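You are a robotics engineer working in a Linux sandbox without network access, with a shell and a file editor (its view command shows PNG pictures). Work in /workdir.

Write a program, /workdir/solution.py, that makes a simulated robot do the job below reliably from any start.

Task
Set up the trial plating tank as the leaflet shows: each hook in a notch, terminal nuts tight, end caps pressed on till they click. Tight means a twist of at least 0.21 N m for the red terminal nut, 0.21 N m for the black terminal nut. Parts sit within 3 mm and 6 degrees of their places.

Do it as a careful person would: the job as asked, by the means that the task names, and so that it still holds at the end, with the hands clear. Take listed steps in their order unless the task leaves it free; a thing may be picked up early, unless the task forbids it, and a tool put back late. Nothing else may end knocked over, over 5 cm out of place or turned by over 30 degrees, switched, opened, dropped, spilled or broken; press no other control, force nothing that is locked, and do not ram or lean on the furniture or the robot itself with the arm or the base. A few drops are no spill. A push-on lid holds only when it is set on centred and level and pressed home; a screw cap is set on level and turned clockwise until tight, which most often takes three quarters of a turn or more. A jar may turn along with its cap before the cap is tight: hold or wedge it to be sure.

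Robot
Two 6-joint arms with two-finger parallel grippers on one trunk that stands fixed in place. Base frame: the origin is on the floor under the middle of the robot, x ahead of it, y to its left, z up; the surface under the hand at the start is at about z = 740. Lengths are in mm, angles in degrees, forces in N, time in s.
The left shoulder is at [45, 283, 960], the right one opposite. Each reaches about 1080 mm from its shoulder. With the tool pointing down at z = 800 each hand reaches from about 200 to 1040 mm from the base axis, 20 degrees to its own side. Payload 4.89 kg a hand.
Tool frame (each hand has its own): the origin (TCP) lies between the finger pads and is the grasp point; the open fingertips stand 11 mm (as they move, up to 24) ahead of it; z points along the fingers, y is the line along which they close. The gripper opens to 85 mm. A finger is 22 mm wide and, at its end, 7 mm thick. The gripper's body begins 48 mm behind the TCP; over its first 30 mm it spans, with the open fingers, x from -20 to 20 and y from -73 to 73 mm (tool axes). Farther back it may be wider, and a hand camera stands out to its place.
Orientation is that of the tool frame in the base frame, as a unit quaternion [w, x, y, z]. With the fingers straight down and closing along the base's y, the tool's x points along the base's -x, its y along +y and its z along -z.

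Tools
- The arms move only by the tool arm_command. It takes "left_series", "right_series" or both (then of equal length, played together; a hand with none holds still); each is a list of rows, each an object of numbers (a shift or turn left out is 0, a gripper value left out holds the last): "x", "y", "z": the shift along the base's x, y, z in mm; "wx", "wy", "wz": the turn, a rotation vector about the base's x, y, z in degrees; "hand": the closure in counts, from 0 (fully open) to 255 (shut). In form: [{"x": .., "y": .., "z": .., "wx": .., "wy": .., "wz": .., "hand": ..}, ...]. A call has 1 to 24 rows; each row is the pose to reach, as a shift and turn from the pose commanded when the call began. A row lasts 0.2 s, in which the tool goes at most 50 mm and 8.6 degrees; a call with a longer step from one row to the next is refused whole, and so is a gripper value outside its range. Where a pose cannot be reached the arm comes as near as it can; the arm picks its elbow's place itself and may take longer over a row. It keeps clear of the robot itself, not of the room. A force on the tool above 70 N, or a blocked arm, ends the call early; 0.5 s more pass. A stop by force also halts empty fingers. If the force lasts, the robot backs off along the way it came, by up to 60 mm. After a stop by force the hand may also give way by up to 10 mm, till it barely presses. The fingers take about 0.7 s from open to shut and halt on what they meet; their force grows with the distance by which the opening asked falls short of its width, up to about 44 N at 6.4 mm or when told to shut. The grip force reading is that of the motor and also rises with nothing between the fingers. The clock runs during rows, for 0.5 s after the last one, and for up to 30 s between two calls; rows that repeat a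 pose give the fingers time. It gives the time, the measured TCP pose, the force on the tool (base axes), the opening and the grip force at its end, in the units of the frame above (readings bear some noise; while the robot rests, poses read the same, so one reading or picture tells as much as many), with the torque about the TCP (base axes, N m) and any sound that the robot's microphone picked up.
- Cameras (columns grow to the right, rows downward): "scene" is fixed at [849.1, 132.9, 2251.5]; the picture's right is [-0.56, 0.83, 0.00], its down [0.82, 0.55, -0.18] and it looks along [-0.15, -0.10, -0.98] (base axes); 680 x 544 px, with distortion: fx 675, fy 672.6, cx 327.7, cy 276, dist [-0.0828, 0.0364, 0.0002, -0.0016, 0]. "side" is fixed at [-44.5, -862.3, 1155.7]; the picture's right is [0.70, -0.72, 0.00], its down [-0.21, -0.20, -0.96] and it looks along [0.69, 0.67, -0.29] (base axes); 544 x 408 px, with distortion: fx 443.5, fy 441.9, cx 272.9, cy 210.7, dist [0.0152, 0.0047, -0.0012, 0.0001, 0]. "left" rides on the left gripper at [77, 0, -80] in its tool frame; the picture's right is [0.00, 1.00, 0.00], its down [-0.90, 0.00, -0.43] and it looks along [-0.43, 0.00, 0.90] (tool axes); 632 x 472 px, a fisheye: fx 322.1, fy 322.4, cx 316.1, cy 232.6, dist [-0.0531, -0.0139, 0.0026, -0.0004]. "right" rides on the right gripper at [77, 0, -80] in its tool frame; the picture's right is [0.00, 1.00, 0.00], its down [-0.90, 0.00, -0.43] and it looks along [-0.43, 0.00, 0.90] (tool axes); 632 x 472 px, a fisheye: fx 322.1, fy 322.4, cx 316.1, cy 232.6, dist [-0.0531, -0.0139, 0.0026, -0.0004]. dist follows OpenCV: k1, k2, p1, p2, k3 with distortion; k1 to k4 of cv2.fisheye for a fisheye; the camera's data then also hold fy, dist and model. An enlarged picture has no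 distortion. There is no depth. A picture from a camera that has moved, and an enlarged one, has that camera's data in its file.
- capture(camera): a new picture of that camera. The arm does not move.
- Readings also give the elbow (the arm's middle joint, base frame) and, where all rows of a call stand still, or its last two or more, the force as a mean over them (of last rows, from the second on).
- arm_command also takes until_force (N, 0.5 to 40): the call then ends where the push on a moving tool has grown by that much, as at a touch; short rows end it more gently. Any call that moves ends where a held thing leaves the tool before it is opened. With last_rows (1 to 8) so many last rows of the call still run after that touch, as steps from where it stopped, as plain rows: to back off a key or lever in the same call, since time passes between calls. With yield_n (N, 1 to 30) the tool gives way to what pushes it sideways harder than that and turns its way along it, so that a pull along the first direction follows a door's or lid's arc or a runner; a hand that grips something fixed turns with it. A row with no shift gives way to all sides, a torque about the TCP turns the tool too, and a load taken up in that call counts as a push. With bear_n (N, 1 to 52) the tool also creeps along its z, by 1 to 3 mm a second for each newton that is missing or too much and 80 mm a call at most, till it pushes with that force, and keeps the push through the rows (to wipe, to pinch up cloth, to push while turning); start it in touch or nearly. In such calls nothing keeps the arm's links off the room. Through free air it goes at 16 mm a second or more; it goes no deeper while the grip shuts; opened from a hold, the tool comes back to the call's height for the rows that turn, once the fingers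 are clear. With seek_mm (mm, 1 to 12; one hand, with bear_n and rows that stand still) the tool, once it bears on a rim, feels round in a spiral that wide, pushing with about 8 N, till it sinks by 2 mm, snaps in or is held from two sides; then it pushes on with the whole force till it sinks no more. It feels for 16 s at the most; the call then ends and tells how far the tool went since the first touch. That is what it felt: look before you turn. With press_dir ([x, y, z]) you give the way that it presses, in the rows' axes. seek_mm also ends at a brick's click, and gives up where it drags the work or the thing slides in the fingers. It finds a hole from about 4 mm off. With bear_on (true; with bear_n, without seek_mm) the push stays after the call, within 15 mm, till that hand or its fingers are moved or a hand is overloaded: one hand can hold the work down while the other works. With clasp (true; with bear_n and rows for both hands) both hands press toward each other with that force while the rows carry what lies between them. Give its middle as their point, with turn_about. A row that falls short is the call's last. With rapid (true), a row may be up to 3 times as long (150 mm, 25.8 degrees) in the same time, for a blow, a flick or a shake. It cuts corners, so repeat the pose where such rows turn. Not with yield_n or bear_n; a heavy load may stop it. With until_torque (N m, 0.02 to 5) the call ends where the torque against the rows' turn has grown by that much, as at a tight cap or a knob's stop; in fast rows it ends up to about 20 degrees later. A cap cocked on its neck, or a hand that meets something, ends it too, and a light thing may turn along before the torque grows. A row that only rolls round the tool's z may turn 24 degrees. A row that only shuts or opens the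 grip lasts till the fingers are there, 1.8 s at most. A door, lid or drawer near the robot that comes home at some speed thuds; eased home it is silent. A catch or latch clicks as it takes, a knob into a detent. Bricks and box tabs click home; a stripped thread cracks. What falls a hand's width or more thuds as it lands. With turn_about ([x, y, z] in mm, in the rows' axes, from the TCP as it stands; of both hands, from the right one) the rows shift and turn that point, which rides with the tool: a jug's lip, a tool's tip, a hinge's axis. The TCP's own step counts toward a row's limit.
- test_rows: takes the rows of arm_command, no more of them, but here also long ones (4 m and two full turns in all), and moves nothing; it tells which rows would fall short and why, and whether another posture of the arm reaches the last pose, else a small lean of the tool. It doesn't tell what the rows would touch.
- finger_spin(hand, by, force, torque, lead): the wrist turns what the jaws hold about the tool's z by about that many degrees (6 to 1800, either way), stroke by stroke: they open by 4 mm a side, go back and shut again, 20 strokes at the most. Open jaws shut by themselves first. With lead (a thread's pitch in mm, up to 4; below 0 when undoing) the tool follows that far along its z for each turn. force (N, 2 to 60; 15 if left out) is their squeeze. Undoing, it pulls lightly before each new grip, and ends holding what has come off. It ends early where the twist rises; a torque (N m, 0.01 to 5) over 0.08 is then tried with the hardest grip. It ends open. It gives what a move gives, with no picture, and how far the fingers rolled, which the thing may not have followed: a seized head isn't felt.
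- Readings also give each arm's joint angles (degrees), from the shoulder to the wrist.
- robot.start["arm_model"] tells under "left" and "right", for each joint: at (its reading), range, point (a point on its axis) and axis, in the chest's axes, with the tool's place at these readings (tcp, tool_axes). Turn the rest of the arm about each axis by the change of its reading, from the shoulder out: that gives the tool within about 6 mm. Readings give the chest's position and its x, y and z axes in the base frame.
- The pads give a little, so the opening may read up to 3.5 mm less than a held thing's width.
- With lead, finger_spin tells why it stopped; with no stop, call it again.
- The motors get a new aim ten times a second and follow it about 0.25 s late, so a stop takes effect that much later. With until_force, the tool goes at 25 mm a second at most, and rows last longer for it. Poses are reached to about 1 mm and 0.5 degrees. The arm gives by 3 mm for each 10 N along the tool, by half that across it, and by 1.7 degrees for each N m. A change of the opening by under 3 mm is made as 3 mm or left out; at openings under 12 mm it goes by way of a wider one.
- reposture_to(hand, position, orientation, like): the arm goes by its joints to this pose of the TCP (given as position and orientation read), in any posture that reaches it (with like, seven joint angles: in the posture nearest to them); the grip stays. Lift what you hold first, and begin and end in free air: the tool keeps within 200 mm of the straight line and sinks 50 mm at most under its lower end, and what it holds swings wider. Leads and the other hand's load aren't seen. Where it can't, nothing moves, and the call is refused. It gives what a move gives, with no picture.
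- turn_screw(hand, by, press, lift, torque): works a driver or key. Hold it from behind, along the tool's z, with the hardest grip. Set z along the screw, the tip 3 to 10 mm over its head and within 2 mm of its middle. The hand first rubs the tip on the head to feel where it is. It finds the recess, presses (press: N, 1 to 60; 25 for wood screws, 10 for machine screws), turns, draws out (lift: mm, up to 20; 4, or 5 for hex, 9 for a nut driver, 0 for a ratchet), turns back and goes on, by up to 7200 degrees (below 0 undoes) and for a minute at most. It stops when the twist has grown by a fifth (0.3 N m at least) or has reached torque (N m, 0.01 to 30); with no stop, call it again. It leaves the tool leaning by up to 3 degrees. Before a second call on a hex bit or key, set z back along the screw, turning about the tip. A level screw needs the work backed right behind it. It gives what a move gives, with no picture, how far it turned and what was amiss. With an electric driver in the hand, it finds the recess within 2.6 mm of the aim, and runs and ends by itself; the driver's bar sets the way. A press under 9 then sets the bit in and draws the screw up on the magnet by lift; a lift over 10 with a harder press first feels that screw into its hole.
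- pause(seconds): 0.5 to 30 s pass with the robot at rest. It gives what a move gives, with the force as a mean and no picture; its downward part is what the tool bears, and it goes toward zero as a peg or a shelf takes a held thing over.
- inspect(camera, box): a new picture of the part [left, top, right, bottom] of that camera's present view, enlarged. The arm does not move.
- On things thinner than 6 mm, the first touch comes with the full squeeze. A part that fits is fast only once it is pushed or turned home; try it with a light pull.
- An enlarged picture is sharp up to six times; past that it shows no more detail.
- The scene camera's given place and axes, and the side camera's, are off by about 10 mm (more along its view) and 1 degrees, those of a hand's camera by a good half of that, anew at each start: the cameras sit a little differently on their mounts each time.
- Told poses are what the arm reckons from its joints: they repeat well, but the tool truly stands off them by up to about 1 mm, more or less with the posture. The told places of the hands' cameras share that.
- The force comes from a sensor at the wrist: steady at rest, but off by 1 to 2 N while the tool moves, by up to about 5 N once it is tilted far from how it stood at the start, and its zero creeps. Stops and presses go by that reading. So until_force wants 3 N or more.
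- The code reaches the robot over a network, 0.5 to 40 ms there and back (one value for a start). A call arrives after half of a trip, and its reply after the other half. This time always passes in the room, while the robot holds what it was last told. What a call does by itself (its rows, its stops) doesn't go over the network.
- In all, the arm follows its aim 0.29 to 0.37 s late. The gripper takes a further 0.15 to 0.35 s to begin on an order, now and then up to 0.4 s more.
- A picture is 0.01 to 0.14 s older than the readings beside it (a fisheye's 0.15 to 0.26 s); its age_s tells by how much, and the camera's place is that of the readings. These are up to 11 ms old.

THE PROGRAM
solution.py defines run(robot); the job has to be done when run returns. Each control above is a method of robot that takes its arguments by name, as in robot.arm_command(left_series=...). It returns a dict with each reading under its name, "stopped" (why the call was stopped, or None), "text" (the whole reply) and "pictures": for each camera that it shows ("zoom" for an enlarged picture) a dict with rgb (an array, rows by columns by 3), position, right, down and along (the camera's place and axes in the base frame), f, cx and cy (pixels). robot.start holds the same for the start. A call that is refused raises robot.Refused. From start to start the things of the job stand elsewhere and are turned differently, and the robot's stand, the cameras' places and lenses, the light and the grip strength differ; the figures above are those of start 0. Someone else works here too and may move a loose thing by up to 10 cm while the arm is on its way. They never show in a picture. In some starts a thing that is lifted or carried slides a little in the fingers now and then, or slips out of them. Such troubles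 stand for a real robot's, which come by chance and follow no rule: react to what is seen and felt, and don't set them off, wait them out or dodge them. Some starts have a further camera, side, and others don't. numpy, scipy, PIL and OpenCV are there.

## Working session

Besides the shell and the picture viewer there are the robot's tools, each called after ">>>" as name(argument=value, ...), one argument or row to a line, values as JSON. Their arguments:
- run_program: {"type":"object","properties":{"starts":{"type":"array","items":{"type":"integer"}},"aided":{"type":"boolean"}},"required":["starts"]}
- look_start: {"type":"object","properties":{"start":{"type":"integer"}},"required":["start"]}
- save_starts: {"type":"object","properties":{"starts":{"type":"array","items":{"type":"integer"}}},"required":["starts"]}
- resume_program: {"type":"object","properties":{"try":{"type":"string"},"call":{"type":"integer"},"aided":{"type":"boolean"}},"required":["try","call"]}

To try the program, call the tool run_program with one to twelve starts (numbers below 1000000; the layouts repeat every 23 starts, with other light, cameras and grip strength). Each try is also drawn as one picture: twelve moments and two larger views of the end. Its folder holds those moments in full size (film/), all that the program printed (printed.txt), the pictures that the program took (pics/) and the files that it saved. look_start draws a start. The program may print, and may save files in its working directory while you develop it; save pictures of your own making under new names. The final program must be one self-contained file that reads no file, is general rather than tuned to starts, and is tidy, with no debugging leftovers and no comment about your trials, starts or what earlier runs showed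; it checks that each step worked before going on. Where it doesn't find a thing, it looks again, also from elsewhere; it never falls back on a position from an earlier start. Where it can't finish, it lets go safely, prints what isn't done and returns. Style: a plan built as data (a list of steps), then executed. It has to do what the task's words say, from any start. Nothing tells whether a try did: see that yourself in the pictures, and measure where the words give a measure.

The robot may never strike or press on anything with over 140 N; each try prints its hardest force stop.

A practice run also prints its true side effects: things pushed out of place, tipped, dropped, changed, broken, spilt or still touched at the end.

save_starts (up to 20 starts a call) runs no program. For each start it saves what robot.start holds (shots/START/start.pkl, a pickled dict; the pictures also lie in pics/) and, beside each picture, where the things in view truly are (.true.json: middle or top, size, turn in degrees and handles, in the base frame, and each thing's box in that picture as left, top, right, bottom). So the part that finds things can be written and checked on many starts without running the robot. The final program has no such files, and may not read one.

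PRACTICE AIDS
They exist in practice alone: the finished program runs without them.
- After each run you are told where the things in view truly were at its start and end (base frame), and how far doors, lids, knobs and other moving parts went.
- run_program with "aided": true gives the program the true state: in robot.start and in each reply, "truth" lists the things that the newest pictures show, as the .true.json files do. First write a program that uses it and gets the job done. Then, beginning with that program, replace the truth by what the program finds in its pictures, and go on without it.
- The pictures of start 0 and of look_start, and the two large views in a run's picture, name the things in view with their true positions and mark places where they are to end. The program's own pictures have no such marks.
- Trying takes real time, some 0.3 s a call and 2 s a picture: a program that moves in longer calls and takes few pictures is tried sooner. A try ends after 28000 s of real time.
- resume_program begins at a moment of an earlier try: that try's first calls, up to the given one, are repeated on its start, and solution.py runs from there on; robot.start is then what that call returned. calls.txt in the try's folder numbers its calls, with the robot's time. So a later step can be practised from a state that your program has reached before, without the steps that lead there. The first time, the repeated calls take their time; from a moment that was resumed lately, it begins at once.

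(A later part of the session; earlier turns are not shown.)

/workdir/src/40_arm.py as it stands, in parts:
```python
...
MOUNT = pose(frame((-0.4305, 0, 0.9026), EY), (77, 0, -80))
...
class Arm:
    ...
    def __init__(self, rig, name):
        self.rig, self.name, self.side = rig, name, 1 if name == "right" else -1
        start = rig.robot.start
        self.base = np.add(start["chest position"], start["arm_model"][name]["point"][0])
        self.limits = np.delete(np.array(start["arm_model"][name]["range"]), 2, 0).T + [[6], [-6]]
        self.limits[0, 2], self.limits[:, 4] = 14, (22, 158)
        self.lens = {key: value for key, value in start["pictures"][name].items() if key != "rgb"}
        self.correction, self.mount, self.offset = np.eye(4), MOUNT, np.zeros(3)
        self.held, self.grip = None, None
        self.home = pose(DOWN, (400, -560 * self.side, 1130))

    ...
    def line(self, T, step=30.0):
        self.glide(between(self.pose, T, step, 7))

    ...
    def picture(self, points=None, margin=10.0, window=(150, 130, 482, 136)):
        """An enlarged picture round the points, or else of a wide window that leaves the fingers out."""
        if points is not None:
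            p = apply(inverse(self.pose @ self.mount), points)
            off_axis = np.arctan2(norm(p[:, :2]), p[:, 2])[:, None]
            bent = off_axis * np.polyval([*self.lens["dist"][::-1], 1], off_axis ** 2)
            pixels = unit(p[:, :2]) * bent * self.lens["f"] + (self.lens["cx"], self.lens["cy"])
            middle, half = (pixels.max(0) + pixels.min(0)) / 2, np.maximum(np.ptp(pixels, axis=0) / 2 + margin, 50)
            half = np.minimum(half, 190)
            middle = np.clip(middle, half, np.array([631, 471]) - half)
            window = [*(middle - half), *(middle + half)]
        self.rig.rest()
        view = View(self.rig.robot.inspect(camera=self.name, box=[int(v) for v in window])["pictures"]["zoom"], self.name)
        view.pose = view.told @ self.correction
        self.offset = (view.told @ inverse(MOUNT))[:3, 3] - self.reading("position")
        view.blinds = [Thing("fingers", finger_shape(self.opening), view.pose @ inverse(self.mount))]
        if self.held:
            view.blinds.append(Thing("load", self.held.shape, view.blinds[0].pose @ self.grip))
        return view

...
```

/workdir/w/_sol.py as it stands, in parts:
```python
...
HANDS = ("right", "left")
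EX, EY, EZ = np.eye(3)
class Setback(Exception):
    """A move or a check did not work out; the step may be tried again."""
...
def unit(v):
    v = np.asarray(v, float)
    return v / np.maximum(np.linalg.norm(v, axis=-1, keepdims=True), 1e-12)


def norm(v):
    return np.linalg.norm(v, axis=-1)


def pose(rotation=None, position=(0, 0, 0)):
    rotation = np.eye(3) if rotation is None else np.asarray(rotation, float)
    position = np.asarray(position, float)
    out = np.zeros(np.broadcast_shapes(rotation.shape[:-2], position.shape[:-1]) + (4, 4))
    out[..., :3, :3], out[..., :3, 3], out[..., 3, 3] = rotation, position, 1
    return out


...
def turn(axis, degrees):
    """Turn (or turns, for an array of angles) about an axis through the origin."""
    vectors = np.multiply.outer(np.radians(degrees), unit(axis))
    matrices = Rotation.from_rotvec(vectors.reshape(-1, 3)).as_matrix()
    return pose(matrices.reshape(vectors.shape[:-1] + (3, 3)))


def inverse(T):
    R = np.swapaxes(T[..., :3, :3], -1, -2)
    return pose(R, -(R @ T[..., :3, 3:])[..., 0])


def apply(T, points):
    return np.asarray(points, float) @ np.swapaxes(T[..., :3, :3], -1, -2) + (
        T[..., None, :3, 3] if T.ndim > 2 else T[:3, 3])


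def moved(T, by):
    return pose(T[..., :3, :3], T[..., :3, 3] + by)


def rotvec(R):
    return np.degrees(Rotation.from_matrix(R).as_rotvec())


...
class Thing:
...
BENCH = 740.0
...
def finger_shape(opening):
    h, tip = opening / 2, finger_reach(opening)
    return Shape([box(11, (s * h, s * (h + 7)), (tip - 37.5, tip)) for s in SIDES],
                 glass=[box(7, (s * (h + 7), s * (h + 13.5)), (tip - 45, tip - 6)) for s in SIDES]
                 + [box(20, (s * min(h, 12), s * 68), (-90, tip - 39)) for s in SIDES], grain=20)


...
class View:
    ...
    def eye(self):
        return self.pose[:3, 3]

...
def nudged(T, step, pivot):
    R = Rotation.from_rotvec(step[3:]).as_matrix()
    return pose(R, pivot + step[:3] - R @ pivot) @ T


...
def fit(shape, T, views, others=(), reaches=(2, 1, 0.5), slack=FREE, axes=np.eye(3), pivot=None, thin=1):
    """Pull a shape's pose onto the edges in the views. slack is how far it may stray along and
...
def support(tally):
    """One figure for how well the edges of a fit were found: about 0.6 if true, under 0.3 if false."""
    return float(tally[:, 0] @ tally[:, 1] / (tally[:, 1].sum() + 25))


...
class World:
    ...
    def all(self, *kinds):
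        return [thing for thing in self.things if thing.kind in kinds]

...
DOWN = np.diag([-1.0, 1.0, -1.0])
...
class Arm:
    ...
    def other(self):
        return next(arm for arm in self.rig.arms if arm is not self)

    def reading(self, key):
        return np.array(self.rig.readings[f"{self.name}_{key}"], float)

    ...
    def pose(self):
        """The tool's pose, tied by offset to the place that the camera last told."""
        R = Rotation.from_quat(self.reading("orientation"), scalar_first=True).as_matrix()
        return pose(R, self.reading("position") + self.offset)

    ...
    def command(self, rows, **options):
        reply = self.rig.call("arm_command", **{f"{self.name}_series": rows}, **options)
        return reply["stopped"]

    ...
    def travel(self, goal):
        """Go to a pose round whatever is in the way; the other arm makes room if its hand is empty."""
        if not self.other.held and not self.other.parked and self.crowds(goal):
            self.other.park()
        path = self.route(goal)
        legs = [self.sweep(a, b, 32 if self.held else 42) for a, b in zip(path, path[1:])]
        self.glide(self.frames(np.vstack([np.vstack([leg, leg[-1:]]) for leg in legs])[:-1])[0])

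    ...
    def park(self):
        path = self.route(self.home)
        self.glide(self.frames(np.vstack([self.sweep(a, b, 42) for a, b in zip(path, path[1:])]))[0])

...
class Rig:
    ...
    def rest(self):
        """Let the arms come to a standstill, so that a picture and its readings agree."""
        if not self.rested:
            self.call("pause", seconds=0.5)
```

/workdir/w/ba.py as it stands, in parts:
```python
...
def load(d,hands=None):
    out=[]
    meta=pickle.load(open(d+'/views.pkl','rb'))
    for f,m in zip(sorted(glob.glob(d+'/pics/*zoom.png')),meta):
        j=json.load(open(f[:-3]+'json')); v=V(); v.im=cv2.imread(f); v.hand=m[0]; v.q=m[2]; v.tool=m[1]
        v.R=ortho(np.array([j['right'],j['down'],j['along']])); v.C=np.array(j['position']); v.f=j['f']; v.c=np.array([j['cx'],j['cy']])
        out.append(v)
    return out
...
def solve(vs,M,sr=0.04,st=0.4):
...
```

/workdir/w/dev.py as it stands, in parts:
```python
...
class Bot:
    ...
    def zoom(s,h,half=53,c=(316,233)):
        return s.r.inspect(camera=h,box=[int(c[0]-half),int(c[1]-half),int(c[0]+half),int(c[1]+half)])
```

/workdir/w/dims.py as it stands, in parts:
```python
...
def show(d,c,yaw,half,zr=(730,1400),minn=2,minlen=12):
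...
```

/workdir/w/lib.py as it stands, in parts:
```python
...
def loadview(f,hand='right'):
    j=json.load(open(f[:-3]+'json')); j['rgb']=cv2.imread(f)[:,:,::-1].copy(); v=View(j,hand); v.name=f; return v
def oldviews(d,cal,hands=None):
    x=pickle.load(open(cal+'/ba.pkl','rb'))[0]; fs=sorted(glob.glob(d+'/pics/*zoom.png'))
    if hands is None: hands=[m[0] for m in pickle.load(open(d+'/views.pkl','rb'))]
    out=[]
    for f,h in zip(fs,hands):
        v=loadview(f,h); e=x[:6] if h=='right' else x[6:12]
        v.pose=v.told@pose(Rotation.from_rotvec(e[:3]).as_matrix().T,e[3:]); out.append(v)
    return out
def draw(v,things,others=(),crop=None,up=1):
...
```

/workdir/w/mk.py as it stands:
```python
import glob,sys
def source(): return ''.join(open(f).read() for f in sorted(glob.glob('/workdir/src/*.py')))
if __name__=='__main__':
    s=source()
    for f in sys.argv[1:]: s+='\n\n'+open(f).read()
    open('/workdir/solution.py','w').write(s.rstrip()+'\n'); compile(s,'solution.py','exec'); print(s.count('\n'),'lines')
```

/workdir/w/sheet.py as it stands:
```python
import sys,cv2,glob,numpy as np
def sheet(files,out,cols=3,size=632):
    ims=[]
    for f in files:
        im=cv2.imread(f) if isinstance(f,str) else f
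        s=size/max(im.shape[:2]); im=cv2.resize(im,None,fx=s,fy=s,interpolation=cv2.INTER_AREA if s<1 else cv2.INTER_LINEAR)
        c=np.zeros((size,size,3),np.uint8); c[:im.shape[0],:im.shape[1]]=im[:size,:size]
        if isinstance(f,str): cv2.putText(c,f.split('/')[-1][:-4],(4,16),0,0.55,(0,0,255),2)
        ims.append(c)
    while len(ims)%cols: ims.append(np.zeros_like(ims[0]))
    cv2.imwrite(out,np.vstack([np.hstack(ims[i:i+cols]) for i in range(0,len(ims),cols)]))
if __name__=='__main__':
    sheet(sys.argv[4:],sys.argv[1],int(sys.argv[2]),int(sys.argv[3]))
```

View /workdir/w/a.png

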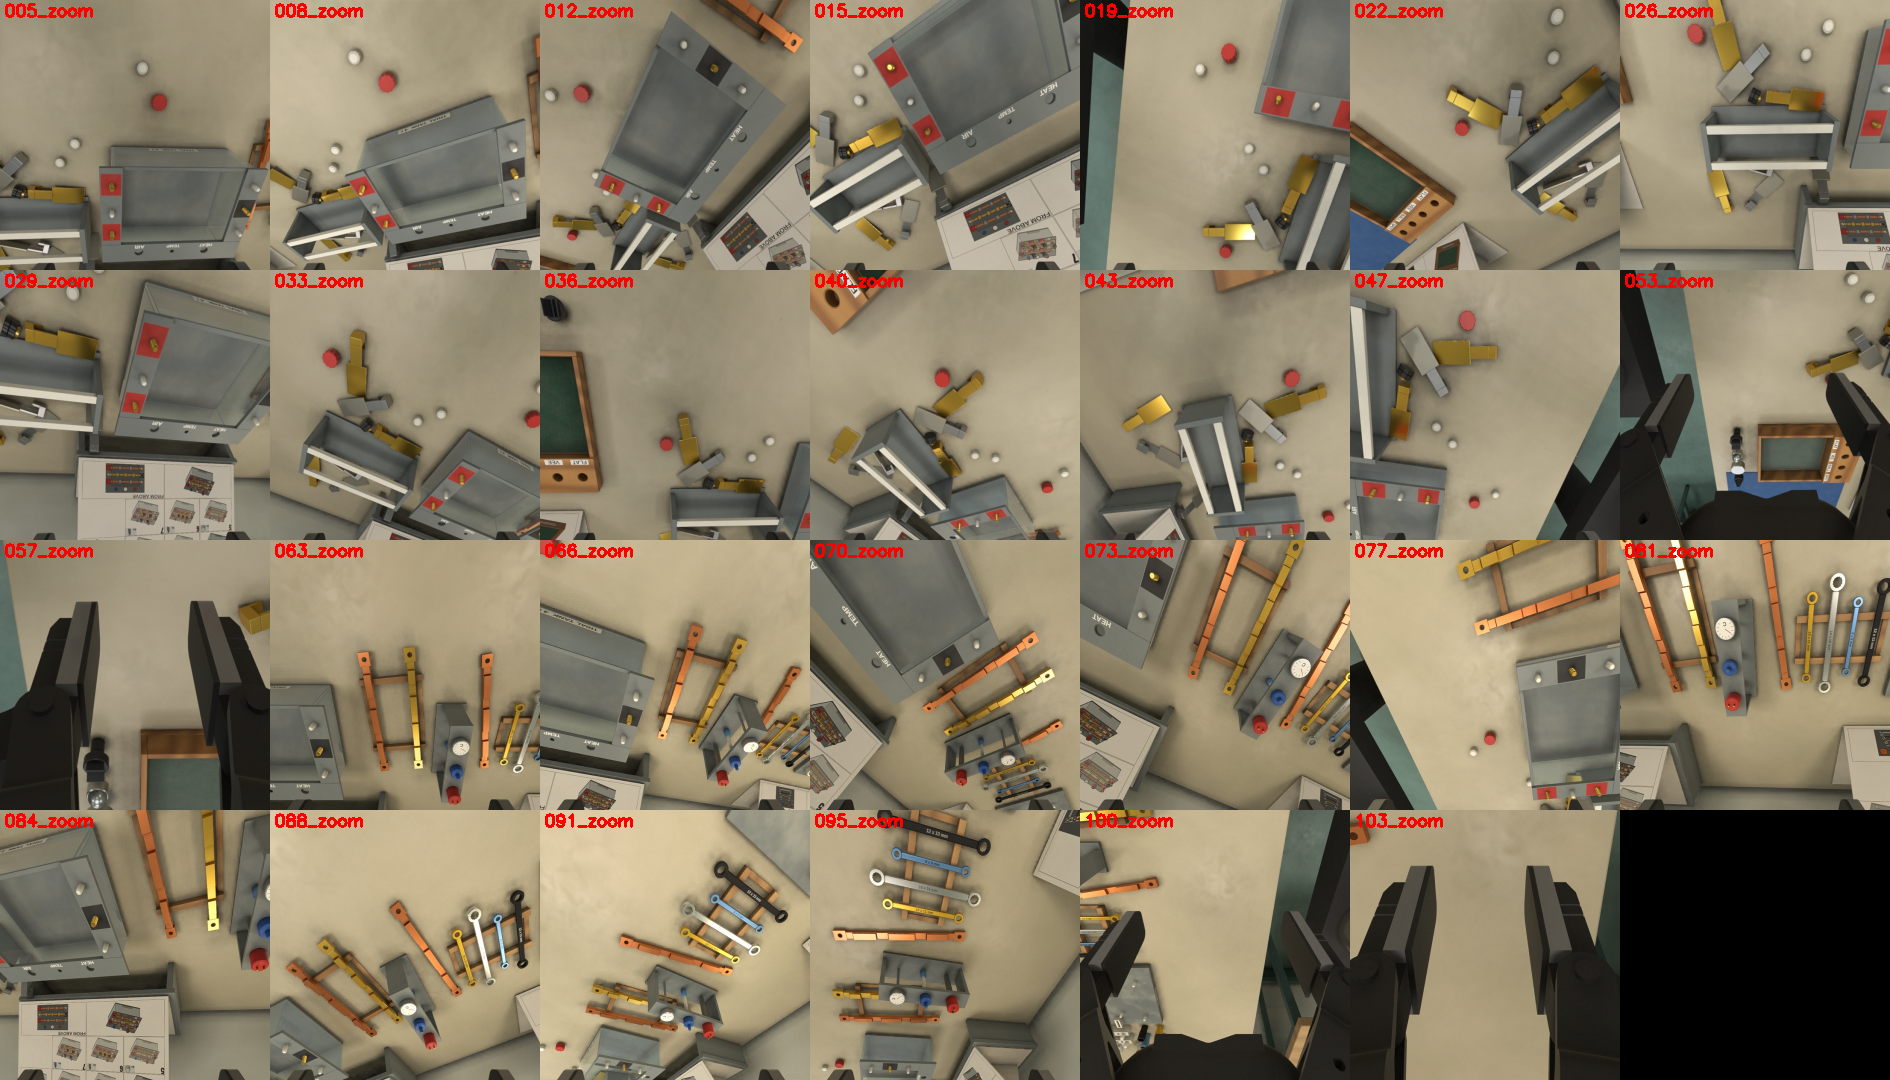

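```bash
cd /workdir && cat > w/s2.py <<'E'
def run(robot):
    import json
    rig=Rig(robot); arm=rig.arms[0]; arm.other.park(); arm.travel(pose(turn(EZ,-30)[:3,:3]@DOWN,(600,-150,1000))); rig.rest()
    P0=arm.pose; C=P0.copy(); out=[]
    def go(tag,*steps):
        nonlocal C
        rows=[dict(zip(("x","y","z","wx","wy","wz"),map(float,s))) for s in steps]
        arm.command(rows); s=np.array(steps[-1],float); C=pose(Rotation.from_rotvec(np.radians(s[3:])).as_matrix()@C[:3,:3],C[:3,3]+s[:3])
        P=arm.pose; out.append((tag,np.r_[P[:3,3]-C[:3,3],rotvec(P[:3,:3]@C[:3,:3].T)].round(2).tolist(),arm.reading('joint angles').tolist()))
    E=np.eye(6)
    for k in (0,1,2):
        for sg in (1,-1):
            for i in range(8): go(f'{k} {sg*.3}',E[k]*.3*sg)
    for k in (3,5):
        for sg in (1,-1):
            for i in range(6): go(f'{k} {sg*.15}',E[k]*.15*sg)
    for d in (2.2,3,5,10,30):
        for k in (2,1):
            for sg in (1,-1): go(f'jump{k} {sg*d}',E[k]*d*sg)
    for d in (2,4,8):
        for sg in (1,-1): go(f'bounce {sg*d}',E[2]*d*sg,E[2]*0)
        for sg in (1,-1): go(f'twist {sg*d}',E[5]*d*sg,E[2]*0)
    json.dump(out,open('log.json','w'))
E
python3 w/mk.py w/s2.py
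```

```text
821 lines
```

>>> run_program(
  starts=[2],
)

```text
start 2: the program ran to its end; ended at 98 s after 107 calls; force stops 0; side effects: none; picture: runs/009_start2/film.png
truly, at the start (base frame, mm): trial tank middle [662.0, -75.0, 811.0], turned -90.0 degrees; anode bar middle [632.0, 137.0, 761.0], turned 5.0 degrees; nickel anode middle [822.0, -252.0, 787.0], turned 90.0 degrees; nickel anode middle [879.0, -381.0, 752.0], turned -134.0 degrees; cathode bar middle [624.0, 221.0, 761.0], turned 5.0 degrees; brass test panel middle [553.0, -451.0, 744.0], turned -77.0 degrees; brass test panel middle [663.0, -319.0, 747.0], turned -7.0 degrees; brass test panel middle [875.0, -485.0, 744.0], turned 105.0 degrees; anode bar middle [637.0, 378.0, 747.0], turned -170.0 degrees; nickel anode middle [617.0, -416.0, 745.0], turned -139.0 degrees; nickel anode middle [801.0, -414.0, 754.0], turned 162.0 degrees; immersion heater middle [753.0, 300.0, 820.0], turned -90.0 degrees; stem thermometer middle [637.0, 300.0, 808.0], turned -90.0 degrees; air pipe middle [695.0, 300.0, 817.0], turned -90.0 degrees; red terminal nut middle [473.0, -111.0, 751.0], turned -59.0 degrees; end cap middle [423.0, -145.0, 749.0], turned 25.0 degrees
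truly, at the end (base frame, mm): trial tank middle [662.0, -75.0, 811.0], turned -90.0 degrees; anode bar middle [632.0, 137.0, 761.0], turned 5.0 degrees; nickel anode middle [822.0, -252.0, 787.0], turned 90.0 degrees; nickel anode middle [879.0, -381.0, 752.0], turned -134.0 degrees; cathode bar middle [624.0, 221.0, 761.0], turned 5.0 degrees; brass test panel middle [553.0, -451.0, 744.0], turned -77.0 degrees; brass test panel middle [663.0, -319.0, 747.0], turned -7.0 degrees; brass test panel middle [875.0, -485.0, 744.0], turned 105.0 degrees; anode bar middle [637.0, 378.0, 747.0], turned -170.0 degrees; nickel anode middle [617.0, -416.0, 745.0], turned -139.0 degrees; nickel anode middle [801.0, -414.0, 754.0], turned 162.0 degrees; immersion heater middle [753.0, 300.0, 820.0], turned -90.0 degrees; stem thermometer middle [637.0, 300.0, 808.0], turned -90.0 degrees; air pipe middle [695.0, 300.0, 817.0], turned -90.0 degrees; red terminal nut middle [473.0, -111.0, 751.0], turned -59.0 degrees; end cap middle [423.0, -145.0, 749.0], turned 25.0 degrees
```

```bash
cd /workdir && python3 -c "
import json
for e in json.load(open('runs/009_start2/log.json')): print(e[0],*e[1])" | paste - - - | column -t -s$'\t'
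```

```text
bash: column: command not found
```

```bash
cd /workdir && python3 -c "
import json
for e in json.load(open('runs/009_start2/log.json')): print(e[0],':',*['%g'%v for v in e[1]])" | paste -d'|' - - -
```

```text
0 0.3 : -0.3 -0.1 0 0 0 0|0 0.3 : 0 -0.5 -0.2 0 0 0|0 0.3 : -0.3 -0.5 -0.2 0 0 0
0 0.3 : 0.1 0.3 0 0 0 0|0 0.3 : -0.2 0.2 0 0 0 0|0 0.3 : 0.2 -0.2 0 0 0 0
0 0.3 : -0.3 0 0.1 0 0 0|0 0.3 : -0.5 0 0.1 0 0 0|0 -0.3 : -0.2 0 0.1 0 0 0
0 -0.3 : 0.1 0 0.1 0 0 0|0 -0.3 : 0.4 0 0.1 0 0 0|0 -0.3 : 0 0.2 -0.2 0 0 0
0 -0.3 : 0.3 0.2 -0.2 0 0 0|0 -0.3 : 0.1 -0.5 -0.2 0 0 0|0 -0.3 : 0.4 -0.3 -0.3 0 0 0
0 -0.3 : -0.2 0.2 -0.2 0 0 0|1 0.3 : -0.2 -0.1 -0.2 0 0 0|1 0.3 : -0.1 -0.4 -0.2 0 0 0
1 0.3 : -0.2 -0.7 -0.2 0 0 0|1 0.3 : 0.4 -0 0 -0 0 0.11|1 0.3 : 0.4 -0.4 0 0 0 0
1 0.3 : -0.4 -0.2 -0.1 -0 0 0.11|1 0.3 : -0.4 -0.5 0 0 0 0|1 0.3 : 0.1 0.1 -0.1 -0 0 0.11
1 -0.3 : 0.2 0.3 -0.1 0 0 0|1 -0.3 : -0.3 -0.3 -0.2 0 0 0|1 -0.3 : -0.3 0.1 -0.2 0 0 0
1 -0.3 : 0.6 -0.2 0.1 0 0 0|1 -0.3 : 0.6 0.1 0 0 0 0|1 -0.3 : -0.1 -0.5 -0.1 0 0 0
1 -0.3 : -0.1 -0.1 -0.1 0 0 0|1 -0.3 : -0.1 0.2 -0.1 0 0 0|2 0.3 : -0.1 0.2 -0.4 0 0 0
2 0.3 : -0.1 0.2 -0.7 0 0 0|2 0.3 : 0 0.2 0.3 0 0 0|2 0.3 : 0 0.1 -0.1 0 0 0
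2 0.3 : 0 0.2 -0.4 0 0 0|2 0.3 : 0 0 0.1 0 0 0|2 0.3 : 0 0.1 -0.3 0 0 0
2 0.3 : 0.1 0.1 -0.6 0 0 0|2 -0.3 : 0 0.1 -0.3 0 0 0|2 -0.3 : 0 0 0 0 0 0
2 -0.3 : 0 0.1 0.3 0 0 0|2 -0.3 : 0 -0.2 -0.2 0 0 0|2 -0.3 : 0 -0.2 0.1 0 0 0
2 -0.3 : 0 -0.2 0.4 0 0 0|2 -0.3 : -0.1 0.3 -0.4 0 0 0|2 -0.3 : -0.1 0.3 -0.1 0 0 0
3 0.15 : -0.1 0.3 -0.1 -0.15 -0 -0|3 0.15 : -0.2 0.3 -0.2 0.11 -0.23 -0|3 0.15 : -0.2 0.2 -0.1 -0.04 -0.23 -0
3 0.15 : -0.2 0.2 -0.1 -0.19 -0.23 -0|3 0.15 : -0.1 0.2 0 0 0.15 0|3 0.15 : -0.2 0 -0.1 0.27 -0.08 0.11
3 -0.15 : -0.1 0.1 -0.1 0.42 -0.08 -0|3 -0.15 : 0 0.2 -0.1 0.15 0.15 0|3 -0.15 : -0.1 0.2 -0.1 0.3 0.15 0
3 -0.15 : -0.2 0.2 -0.1 0.11 -0.23 -0|3 -0.15 : -0.2 0.2 -0.1 0.26 -0.23 -0|3 -0.15 : 0 0.3 -0.1 0 -0 -0
5 0.15 : -0.1 0.3 -0.1 0 -0 -0.15|5 0.15 : -0.1 0.3 -0.1 0 -0 -0.3|5 0.15 : -0.1 0.3 -0.1 0 0 0.02
5 0.15 : -0.1 0.3 -0.1 0 0 -0.13|5 0.15 : -0.1 0.3 -0.1 0 0 -0.28|5 0.15 : -0.1 0.3 -0.1 0 0 0.16
5 -0.15 : -0.1 0.3 -0.1 0 0 0.31|5 -0.15 : -0.1 0.3 -0.1 0 0 -0.13|5 -0.15 : -0.1 0.3 -0.1 0 0 0.02
5 -0.15 : -0.1 0.3 -0.1 0 0 0.17|5 -0.15 : -0.1 0.3 -0.1 0 -0 -0.15|5 -0.15 : -0.1 0.3 -0.1 0 -0 -0
jump2 2.2 : 0.2 0 -0.2 0 -0 -0|jump2 -2.2 : -0.2 0.3 0 0 -0 -0|jump1 2.2 : 0.2 0.1 0 0 -0 -0
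jump1 -2.2 : -0.1 -0.1 -0.2 0 -0 -0|jump2 3 : -0.2 -0.2 0.3 0 -0 -0|jump2 -3 : -0.2 -0.2 0 0 -0 -0
jump1 3 : 0.1 0.3 0.2 0 0 0.11|jump1 -3 : 0 -0.3 0.1 0 -0 -0|jump2 5 : 0.1 -0.3 -0.1 0 -0 -0
jump2 -5 : 0.1 -0.2 0 0 -0 -0|jump1 5 : -0.2 0 0.1 0 0 0.11|jump1 -5 : 0.2 -0.4 -0.2 0 -0 -0
jump2 10 : 0 -0.5 0.2 0 -0 -0|jump2 -10 : 0.1 -0.4 -0.1 0 -0 -0|jump1 10 : 0 0 0.3 0 -0 -0
jump1 -10 : 0.5 -0.6 0.3 0.11 -0.03 -0|jump2 30 : -0.1 -0.3 0 0 -0 -0|jump2 -30 : 0.2 0.1 0 0 -0 -0
jump1 30 : -0.2 -0.2 0.1 -0.11 0.03 -0|jump1 -30 : 0.2 -0.2 0.1 0.14 0.08 -0|bounce 2 : 0.3 0.1 -0.1 0 -0 -0
bounce -2 : 0.3 0.1 -0.2 0 -0 -0|twist 2 : 0.3 0.1 -0.2 0 -0 -0.11|twist -2 : 0.3 0.1 -0.2 0 0 0.11
bounce 4 : 0.4 0.1 0.5 0 0 0.11|bounce -4 : 0.3 0 -0.1 0 0 0.11|twist 4 : 0.3 0 0 0 -0 -0
twist -4 : 0.4 0 -0.1 0 -0 -0.11|bounce 8 : 0.4 0 0.2 0 -0 -0.11|bounce -8 : 0.1 -0.1 0.1 0 -0 -0.11
twist 8 : 0.1 -0.1 0.1 0 0 0.11|twist -8 : 0.2 -0.1 0 0 -0 -0|
```

```bash
cd /workdir
cat > src/50_lines.py <<'E'
# ---------------------------------------------------------------------------------------------
# Calibrating the hand cameras, and raising edges to lines in space
# ---------------------------------------------------------------------------------------------

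def landmarks(view):
    """Pixels and descriptors of features, taken from the picture as if seen from straight above."""
    ray = view.rays(view.size / 2)
    spot = view.eye + ray * (BENCH + 40 - view.eye[2]) / ray[2]
    pitch = 0.8 * norm(spot - view.eye) / view.f
    plane = np.array([[0, pitch, spot[0] - 450 * pitch], [pitch, 0, spot[1] - 450 * pitch], [0, 0, spot[2]]])
    lens = np.array([[view.f, 0, view.centre[0]], [0, view.f, view.centre[1]], [0, 0, 1]])
    warp = lens @ view.pose[:3, :3].T @ (plane - np.outer(view.eye, EZ))
    grey = cv2.cvtColor(view.rgb, cv2.COLOR_RGB2GRAY)
    inside = np.zeros_like(grey)
    inside[6:-36, 6:-6] = 255
    flags = cv2.INTER_LINEAR | cv2.WARP_INVERSE_MAP
    flat = cv2.warpPerspective(grey, warp, (900, 900), flags=flags, borderMode=cv2.BORDER_REPLICATE)
    sift = cv2.SIFT_create(contrastThreshold=0.012, enable_precise_upscale=True)
    found = sift.detect(flat, cv2.warpPerspective(inside, warp, (900, 900), flags=flags))
    upright = {k.pt: cv2.KeyPoint(*k.pt, k.size, 0, k.response, k.octave) for k in found if k.size < 14}
    if len(upright) < 3:
        return np.zeros((0, 2)), np.zeros((0, 128))
    found, words = sift.compute(flat, list(upright.values()))
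    pixels = cv2.perspectiveTransform(np.array([k.pt for k in found])[None], warp)[0]
    return pixels, np.sqrt(words / (words.sum(1, keepdims=True) + 1e-6))


def common_landmarks(views):
    """Pairs of view numbers, and the two sight lines (camera frames) of a feature that both show."""
    marks = [landmarks(view) for view in views]
    pairs, sights = [], []
    for i, j in itertools.combinations([k for k in range(len(views)) if len(marks[k][0])], 2):
        a, b, base = views[i].rays(marks[i][0]), views[j].rays(marks[j][0]), views[j].eye - views[i].eye
        alike = marks[i][1] @ marks[j][1].T * (np.abs(unit(np.cross(a, base)) @ b.T) < 0.04)
        partner, (second, best) = alike.argmax(1), np.sort(alike, 1)[:, -2:].T
        for k in np.nonzero((alike.argmax(0)[partner] == np.arange(len(a))) & (best > 0.9)
                            & (1 - best < 0.55 * (1 - second)))[0]:
            u, v = a[k], b[partner[k]]
            ranges = np.linalg.lstsq(np.c_[u, -v], base, rcond=None)[0]
            if ranges.min() > 100 and -30 < views[i].eye[2] + ranges[0] * u[2] - BENCH < 500 and u @ v < 0.995:
                pairs.append((i, j))
                sights.append((u @ views[i].pose[:3, :3], v @ views[j].pose[:3, :3]))
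    return np.array(pairs), np.array(sights)


def calibrate(arms, views, finger_views):
    """Find how each hand camera truly sits: features must meet in space, and the fingers must show
    where they are. A mount is a shift and a turn about the fingertips; the last three unknowns
    are the shift between the arms' reckonings."""
    pairs, sights = common_landmarks(views)
    if len(pairs) < 100:
        raise Setback("too few features to calibrate the cameras")
    told, whose = np.array([view.told for view in views]), np.array([HANDS.index(view.hand) for view in views])
    tips = np.array([0, 0, 20.0])

    def mounts(x):
        return np.array([nudged(MOUNT, x[k:k + 6], tips) for k in (0, 6)])

    def cameras(x):
        return moved(told @ (inverse(MOUNT) @ mounts(x))[whose], np.outer(whose - 0.5, x[12:]))

    def misses(x):
        T = cameras(x)[pairs]
        rays, base = (T[..., :3, :3] @ sights[..., None])[..., 0], T[:, 1, :3, 3] - T[:, 0, :3, 3]
        normals = np.cross(rays, base[:, None])
        return 520 * (normals[:, 0] * rays[:, 1]).sum(1) / norm(normals.reshape(-1, 6))

    x, expected, spreads = np.zeros(15), np.zeros(15), np.r_[np.tile([6] * 3 + [0.015] * 3, 2), 1, 1, 1]
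    for stage, scale in enumerate((8, 4, 2, 1, 0.6, 0.4, 0.4, 0.4, 0.4, 0.4)):
        if stage == 7:
            for k, view in enumerate(finger_views):
                view.pose = mounts(x)[k]
                T, tally = fit(view.blinds.pop(0).shape, np.eye(4), [view], reaches=(1.2, 0.8, 0.4, 0.2),
                               slack=(3, 3, 3, 0.01, 0.01, 0.01))
                if support(tally) > 0.25 and norm(T[:3, 3]) < 3:
                    expected[6 * k:6 * k + 3], spreads[6 * k:6 * k + 3] = x[6 * k:6 * k + 3] - T[:3, 3], 0.05
                DEBUG.append((x[6 * k:6 * k + 6].copy(), x[12:].copy(), T[:3, 3], support(tally)))
        miss = misses(x)
        J = np.stack([(misses(x + step * 1e-3) - miss) / 1e-3 for step in np.diag(spreads)], 1)
        weight = 1 / (1 + (miss / scale) ** 2) ** 2 / max(scale, 0.5) ** 2
        x -= spreads * np.linalg.solve(J.T @ (J * weight[:, None]) + np.eye(15),
                                       J.T @ (weight * miss) + (x - expected) / spreads)
    DEBUG.append((x.copy(), np.median(abs(miss)), len(miss)))
    for k, arm in enumerate(arms):
        arm.mount, arm.bias = mounts(x)[k], (k - 0.5) * x[12:]
    for view, T in zip(views, cameras(x)):
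        view.blinds[0].pose = T @ inverse(arms[HANDS.index(view.hand)].mount)
        view.pose = T

DEBUG = []

def segments(view):
    """Sight lines to both ends of each straight edge in a picture."""
    lab = cv2.cvtColor(cv2.GaussianBlur(view.rgb, (0, 0), 0.6), cv2.COLOR_RGB2LAB)
    finder = cv2.createLineSegmentDetector(cv2.LSD_REFINE_STD, 1.0, 0.6, 0.9)
    taken, kept = np.zeros(lab.shape[:2], np.uint8), [np.zeros((0, 2, 2))]
    for channel in (lab[..., 0], lab[..., 2]):
        found = finder.detect(channel)[0]
        ends = np.zeros((0, 2, 2)) if found is None else found.reshape(-1, 2, 2)
        ends = ends[norm(ends[:, 1] - ends[:, 0]) > 9]
        along = np.clip(np.linspace(ends[:, 0], ends[:, 1], 9).round().astype(int), 0, view.size - 1)
        kept.append(ends[taken[along[..., 1], along[..., 0]].mean(0) < 0.6])
        cv2.polylines(taken, list(ends.round().astype(np.int32)), False, 1, 3)
    return view.rays(np.concatenate(kept))


def raise_lines(views, top, votes=2.3):
    """Lines in space (ends) and their weights, from the edges on which enough views agree."""
    rays = [segments(view).astype(np.float32) for view in views]
    normals = [unit(np.cross(r[:, 0], r[:, 1])).astype(np.float32) for r in rays]
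    lines, weights = [], []
    for i, view in enumerate(views):
        guesses = [np.zeros((0, 6))]
        for j, other in enumerate(views):
            base = (other.eye - view.eye).astype(np.float32)
            if norm(base) < 25:
                continue
            slopes = rays[i] @ normals[j].T
            with np.errstate(divide="ignore", invalid="ignore"):
                ranges = (normals[j] @ base) / slopes
                height = float(view.eye[2] - top) + ranges * rays[i][:, :, 2:]
            p, q = np.nonzero(((ranges > 80) & (height > -8) & (height < 400)).all(1)
                              & (np.abs(normals[i] @ normals[j].T) < 0.992))
            seen = unit(ranges[p, :, q][..., None] * rays[i][p] - base)
            run = rays[j][q, 1] - rays[j][q, 0]
            at = ((seen - rays[j][q, :1]) * run[:, None]).sum(2) / (run * run).sum(1)[:, None]
            length, shared = np.ptp(at, axis=1), np.minimum(at.max(1), 1) - np.maximum(at.min(1), 0)
            keep = (shared > 0.5 * np.minimum(length, 1)) & (shared > 0.2 * np.maximum(length, 1))
            p, q = p[keep], q[keep]
            guesses.append(np.c_[p, np.full(len(p), j), ranges[p, :, q], slopes[p, :, q]])
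        guesses = np.concatenate(guesses)
        guesses = guesses[np.argsort(guesses[:, 0], kind="stable")]
        for group in np.split(guesses, np.nonzero(np.diff(guesses[:, 0]))[0] + 1):
            if len(group) < votes:
                continue
            ranges, slopes = group[:, 2:4], group[:, 4:]
            agree = np.maximum(0, 1 - (np.abs((ranges[:, None] - ranges) * slopes).max(2) / 0.9) ** 2)
            score = np.maximum.reduceat(agree, np.r_[0, np.nonzero(np.diff(group[:, 1]))[0] + 1], axis=1).sum(1)
            if score.max() >= votes:
                trust = agree[score.argmax()][:, None] * slopes ** 2
                lines.append(view.eye + ((trust * ranges).sum(0) / trust.sum(0))[:, None] * rays[i][int(group[0, 0])])
                weights.append(score.max())
    return merged(np.array(lines).reshape(-1, 2, 3), np.array(weights))


def merged(lines, weights):
    """One line for each bundle of lines that run together."""
    lengths, ways = norm(lines[:, 1] - lines[:, 0]), unit(lines[:, 1] - lines[:, 0])
    left, result = np.ones(len(lines), bool), []
    for k in np.argsort(-weights * np.sqrt(lengths)):
        if left[k]:
            near = np.nonzero(left & (np.abs(ways @ ways[k]) > 0.99))[0]
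            at = (lines[near] - lines[k, 0]) @ ways[k]
            off = norm(lines[near] - lines[k, 0] - at[..., None] * ways[k]).max(1)
            bundle = (off < 1.6) & (at.max(1) > 1) & (at.min(1) < lengths[k] - 1)
            left[near[bundle]] = False
            span = np.percentile(at[bundle].min(1), 20), np.percentile(at[bundle].max(1), 80)
            result.append(np.r_[(lines[k, 0] + np.outer(span, ways[k])).ravel(), weights[k] * np.sqrt(bundle.sum())])
    result = np.array(result).reshape(-1, 7)
    return result[:, :6].reshape(-1, 2, 3), result[:, 6]


def along_lines(lines, pitch):
    """Points along lines, and the number of the line of each."""
    counts = np.maximum(1, np.round(norm(lines[:, 1] - lines[:, 0]) / pitch)).astype(int)
    whose = np.repeat(np.arange(len(lines)), counts)
    share = (np.arange(len(whose)) - np.repeat(np.cumsum(counts) - counts, counts) + 0.5) / counts[whose]
    return lines[whose, 0] + share[:, None] * (lines[whose, 1] - lines[whose, 0]), whose


E
python3 - <<'E'
s=open('/workdir/src/40_arm.py').read()
s=s.replace("self.correction, self.mount, self.offset = np.eye(4), MOUNT, np.zeros(3)","self.mount, self.bias, self.offset = MOUNT, np.zeros(3), np.zeros(3)")
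s=s.replace("""        view.pose = view.told @ self.correction
        self.offset = (view.told @ inverse(MOUNT))[:3, 3] - self.reading("position")
        view.blinds = [Thing("fingers", finger_shape(self.opening), view.pose @ inverse(self.mount))]
""","""        tool = moved(view.told @ inverse(MOUNT), self.bias)
        view.pose, self.offset = tool @ self.mount, tool[:3, 3] - self.reading("position")
        view.blinds = [Thing("fingers", finger_shape(self.opening), tool)]
""").replace("view.blinds[0].pose @ self.grip))","tool @ self.grip))")
open('/workdir/src/40_arm.py','w').write(s)
E
cat >> w/lib.py <<'E'
class FakeRobot:
    def __init__(s,k): s.start=pickle.load(open(f'/workdir/shots/{k%23}/start.pkl','rb'))
def startof(d): return int(d.rstrip('/').split('start')[-1])
def loadrun(d):
    """uncalibrated views of a survey run: rig, overview views, finger views"""
    rig=Rig(FakeRobot(startof(d))); fs=sorted(glob.glob(d+'/pics/*zoom.png'),key=lambda f:int(os.path.basename(f).split('_')[0]))
    if os.path.exists(d+'/log.json'): meta=json.load(open(d+'/log.json'))['views']
    else: meta=[dict(hand=m[0],tag='over',opening=85) for m in pickle.load(open(d+'/views.pkl','rb'))]
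    out={}
    for f,m in zip(fs,meta):
        v=loadview(f,m['hand']); v.meta=m; v.blinds=[Thing('fingers',finger_shape(m['opening']),v.told@inverse(MOUNT))]; out.setdefault(m['tag'],[]).append(v)
    return rig,out
def plot_lines(L,W,things=(),out='w/a.png',x=(330,1130),y=(-750,600),s=1.4,pts=None):
    im=np.full((int((x[1]-x[0])*s),int((y[1]-y[0])*s),3),255,np.uint8)
    P=lambda X:(np.stack([y[1]-X[...,1],x[1]-X[...,0]],-1)*s*16).astype(int)
    for X,w in zip(L,W):
        c=cv2.applyColorMap(np.uint8([[np.clip((X[:,2].mean()-735)/160*255,0,255)]]),cv2.COLORMAP_TURBO)[0,0].tolist(); p=P(X)
        cv2.line(im,tuple(p[0]),tuple(p[1]),c,1,cv2.LINE_AA,4)
    if pts is not None:
        for p in P(pts): cv2.circle(im,tuple(p),16,(0,160,0),-1,cv2.LINE_AA,4)
    for t in things:
        for p in P(apply(t.pose,t.shape.points)): cv2.circle(im,tuple(p),10,(255,0,255),-1,cv2.LINE_AA,4)
        cv2.putText(im,'%s %.2f'%(t.kind[:7],t.score),tuple(P(t.middle)//16),0,0.4,(0,0,0),1)
    if out: cv2.imwrite(out,im)
    return im
E
cat > w/t3.py <<'E'
from lib import *
d='runs/008_start2'; rig,V=loadrun(d); t=time.time()
for pick in (slice(0,None,2),slice(1,None,2)):
    rig,V=loadrun(d); _sol.DEBUG.clear(); calibrate(rig.arms,V['over'],V['fingers'][pick]); print(time.time()-t)
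    for r in _sol.DEBUG: print(r)
print([(v.told@inverse(MOUNT))[:3,3]-v.meta['pos'] for v in V['over'][::8]])
L,W=raise_lines(V['over'],740); print(len(L),time.time()-t); plot_lines(L,W)
sheet([draw(v,[Thing('',finger_shape(v.meta['opening']),np.eye(4))]) for v in V['fingers'][1::2]],'w/b.png',2,700)
E
python3 w/t3.py
```

```text
Traceback (most recent call last):
  File "/workdir/w/t3.py", line 4, in <module>
    rig,V=loadrun(d); _sol.DEBUG.clear(); calibrate(rig.arms,V['over'],V['fingers'][pick]); print(time.time()-t)
                      ^^^^
NameError: name '_sol' is not defined
```

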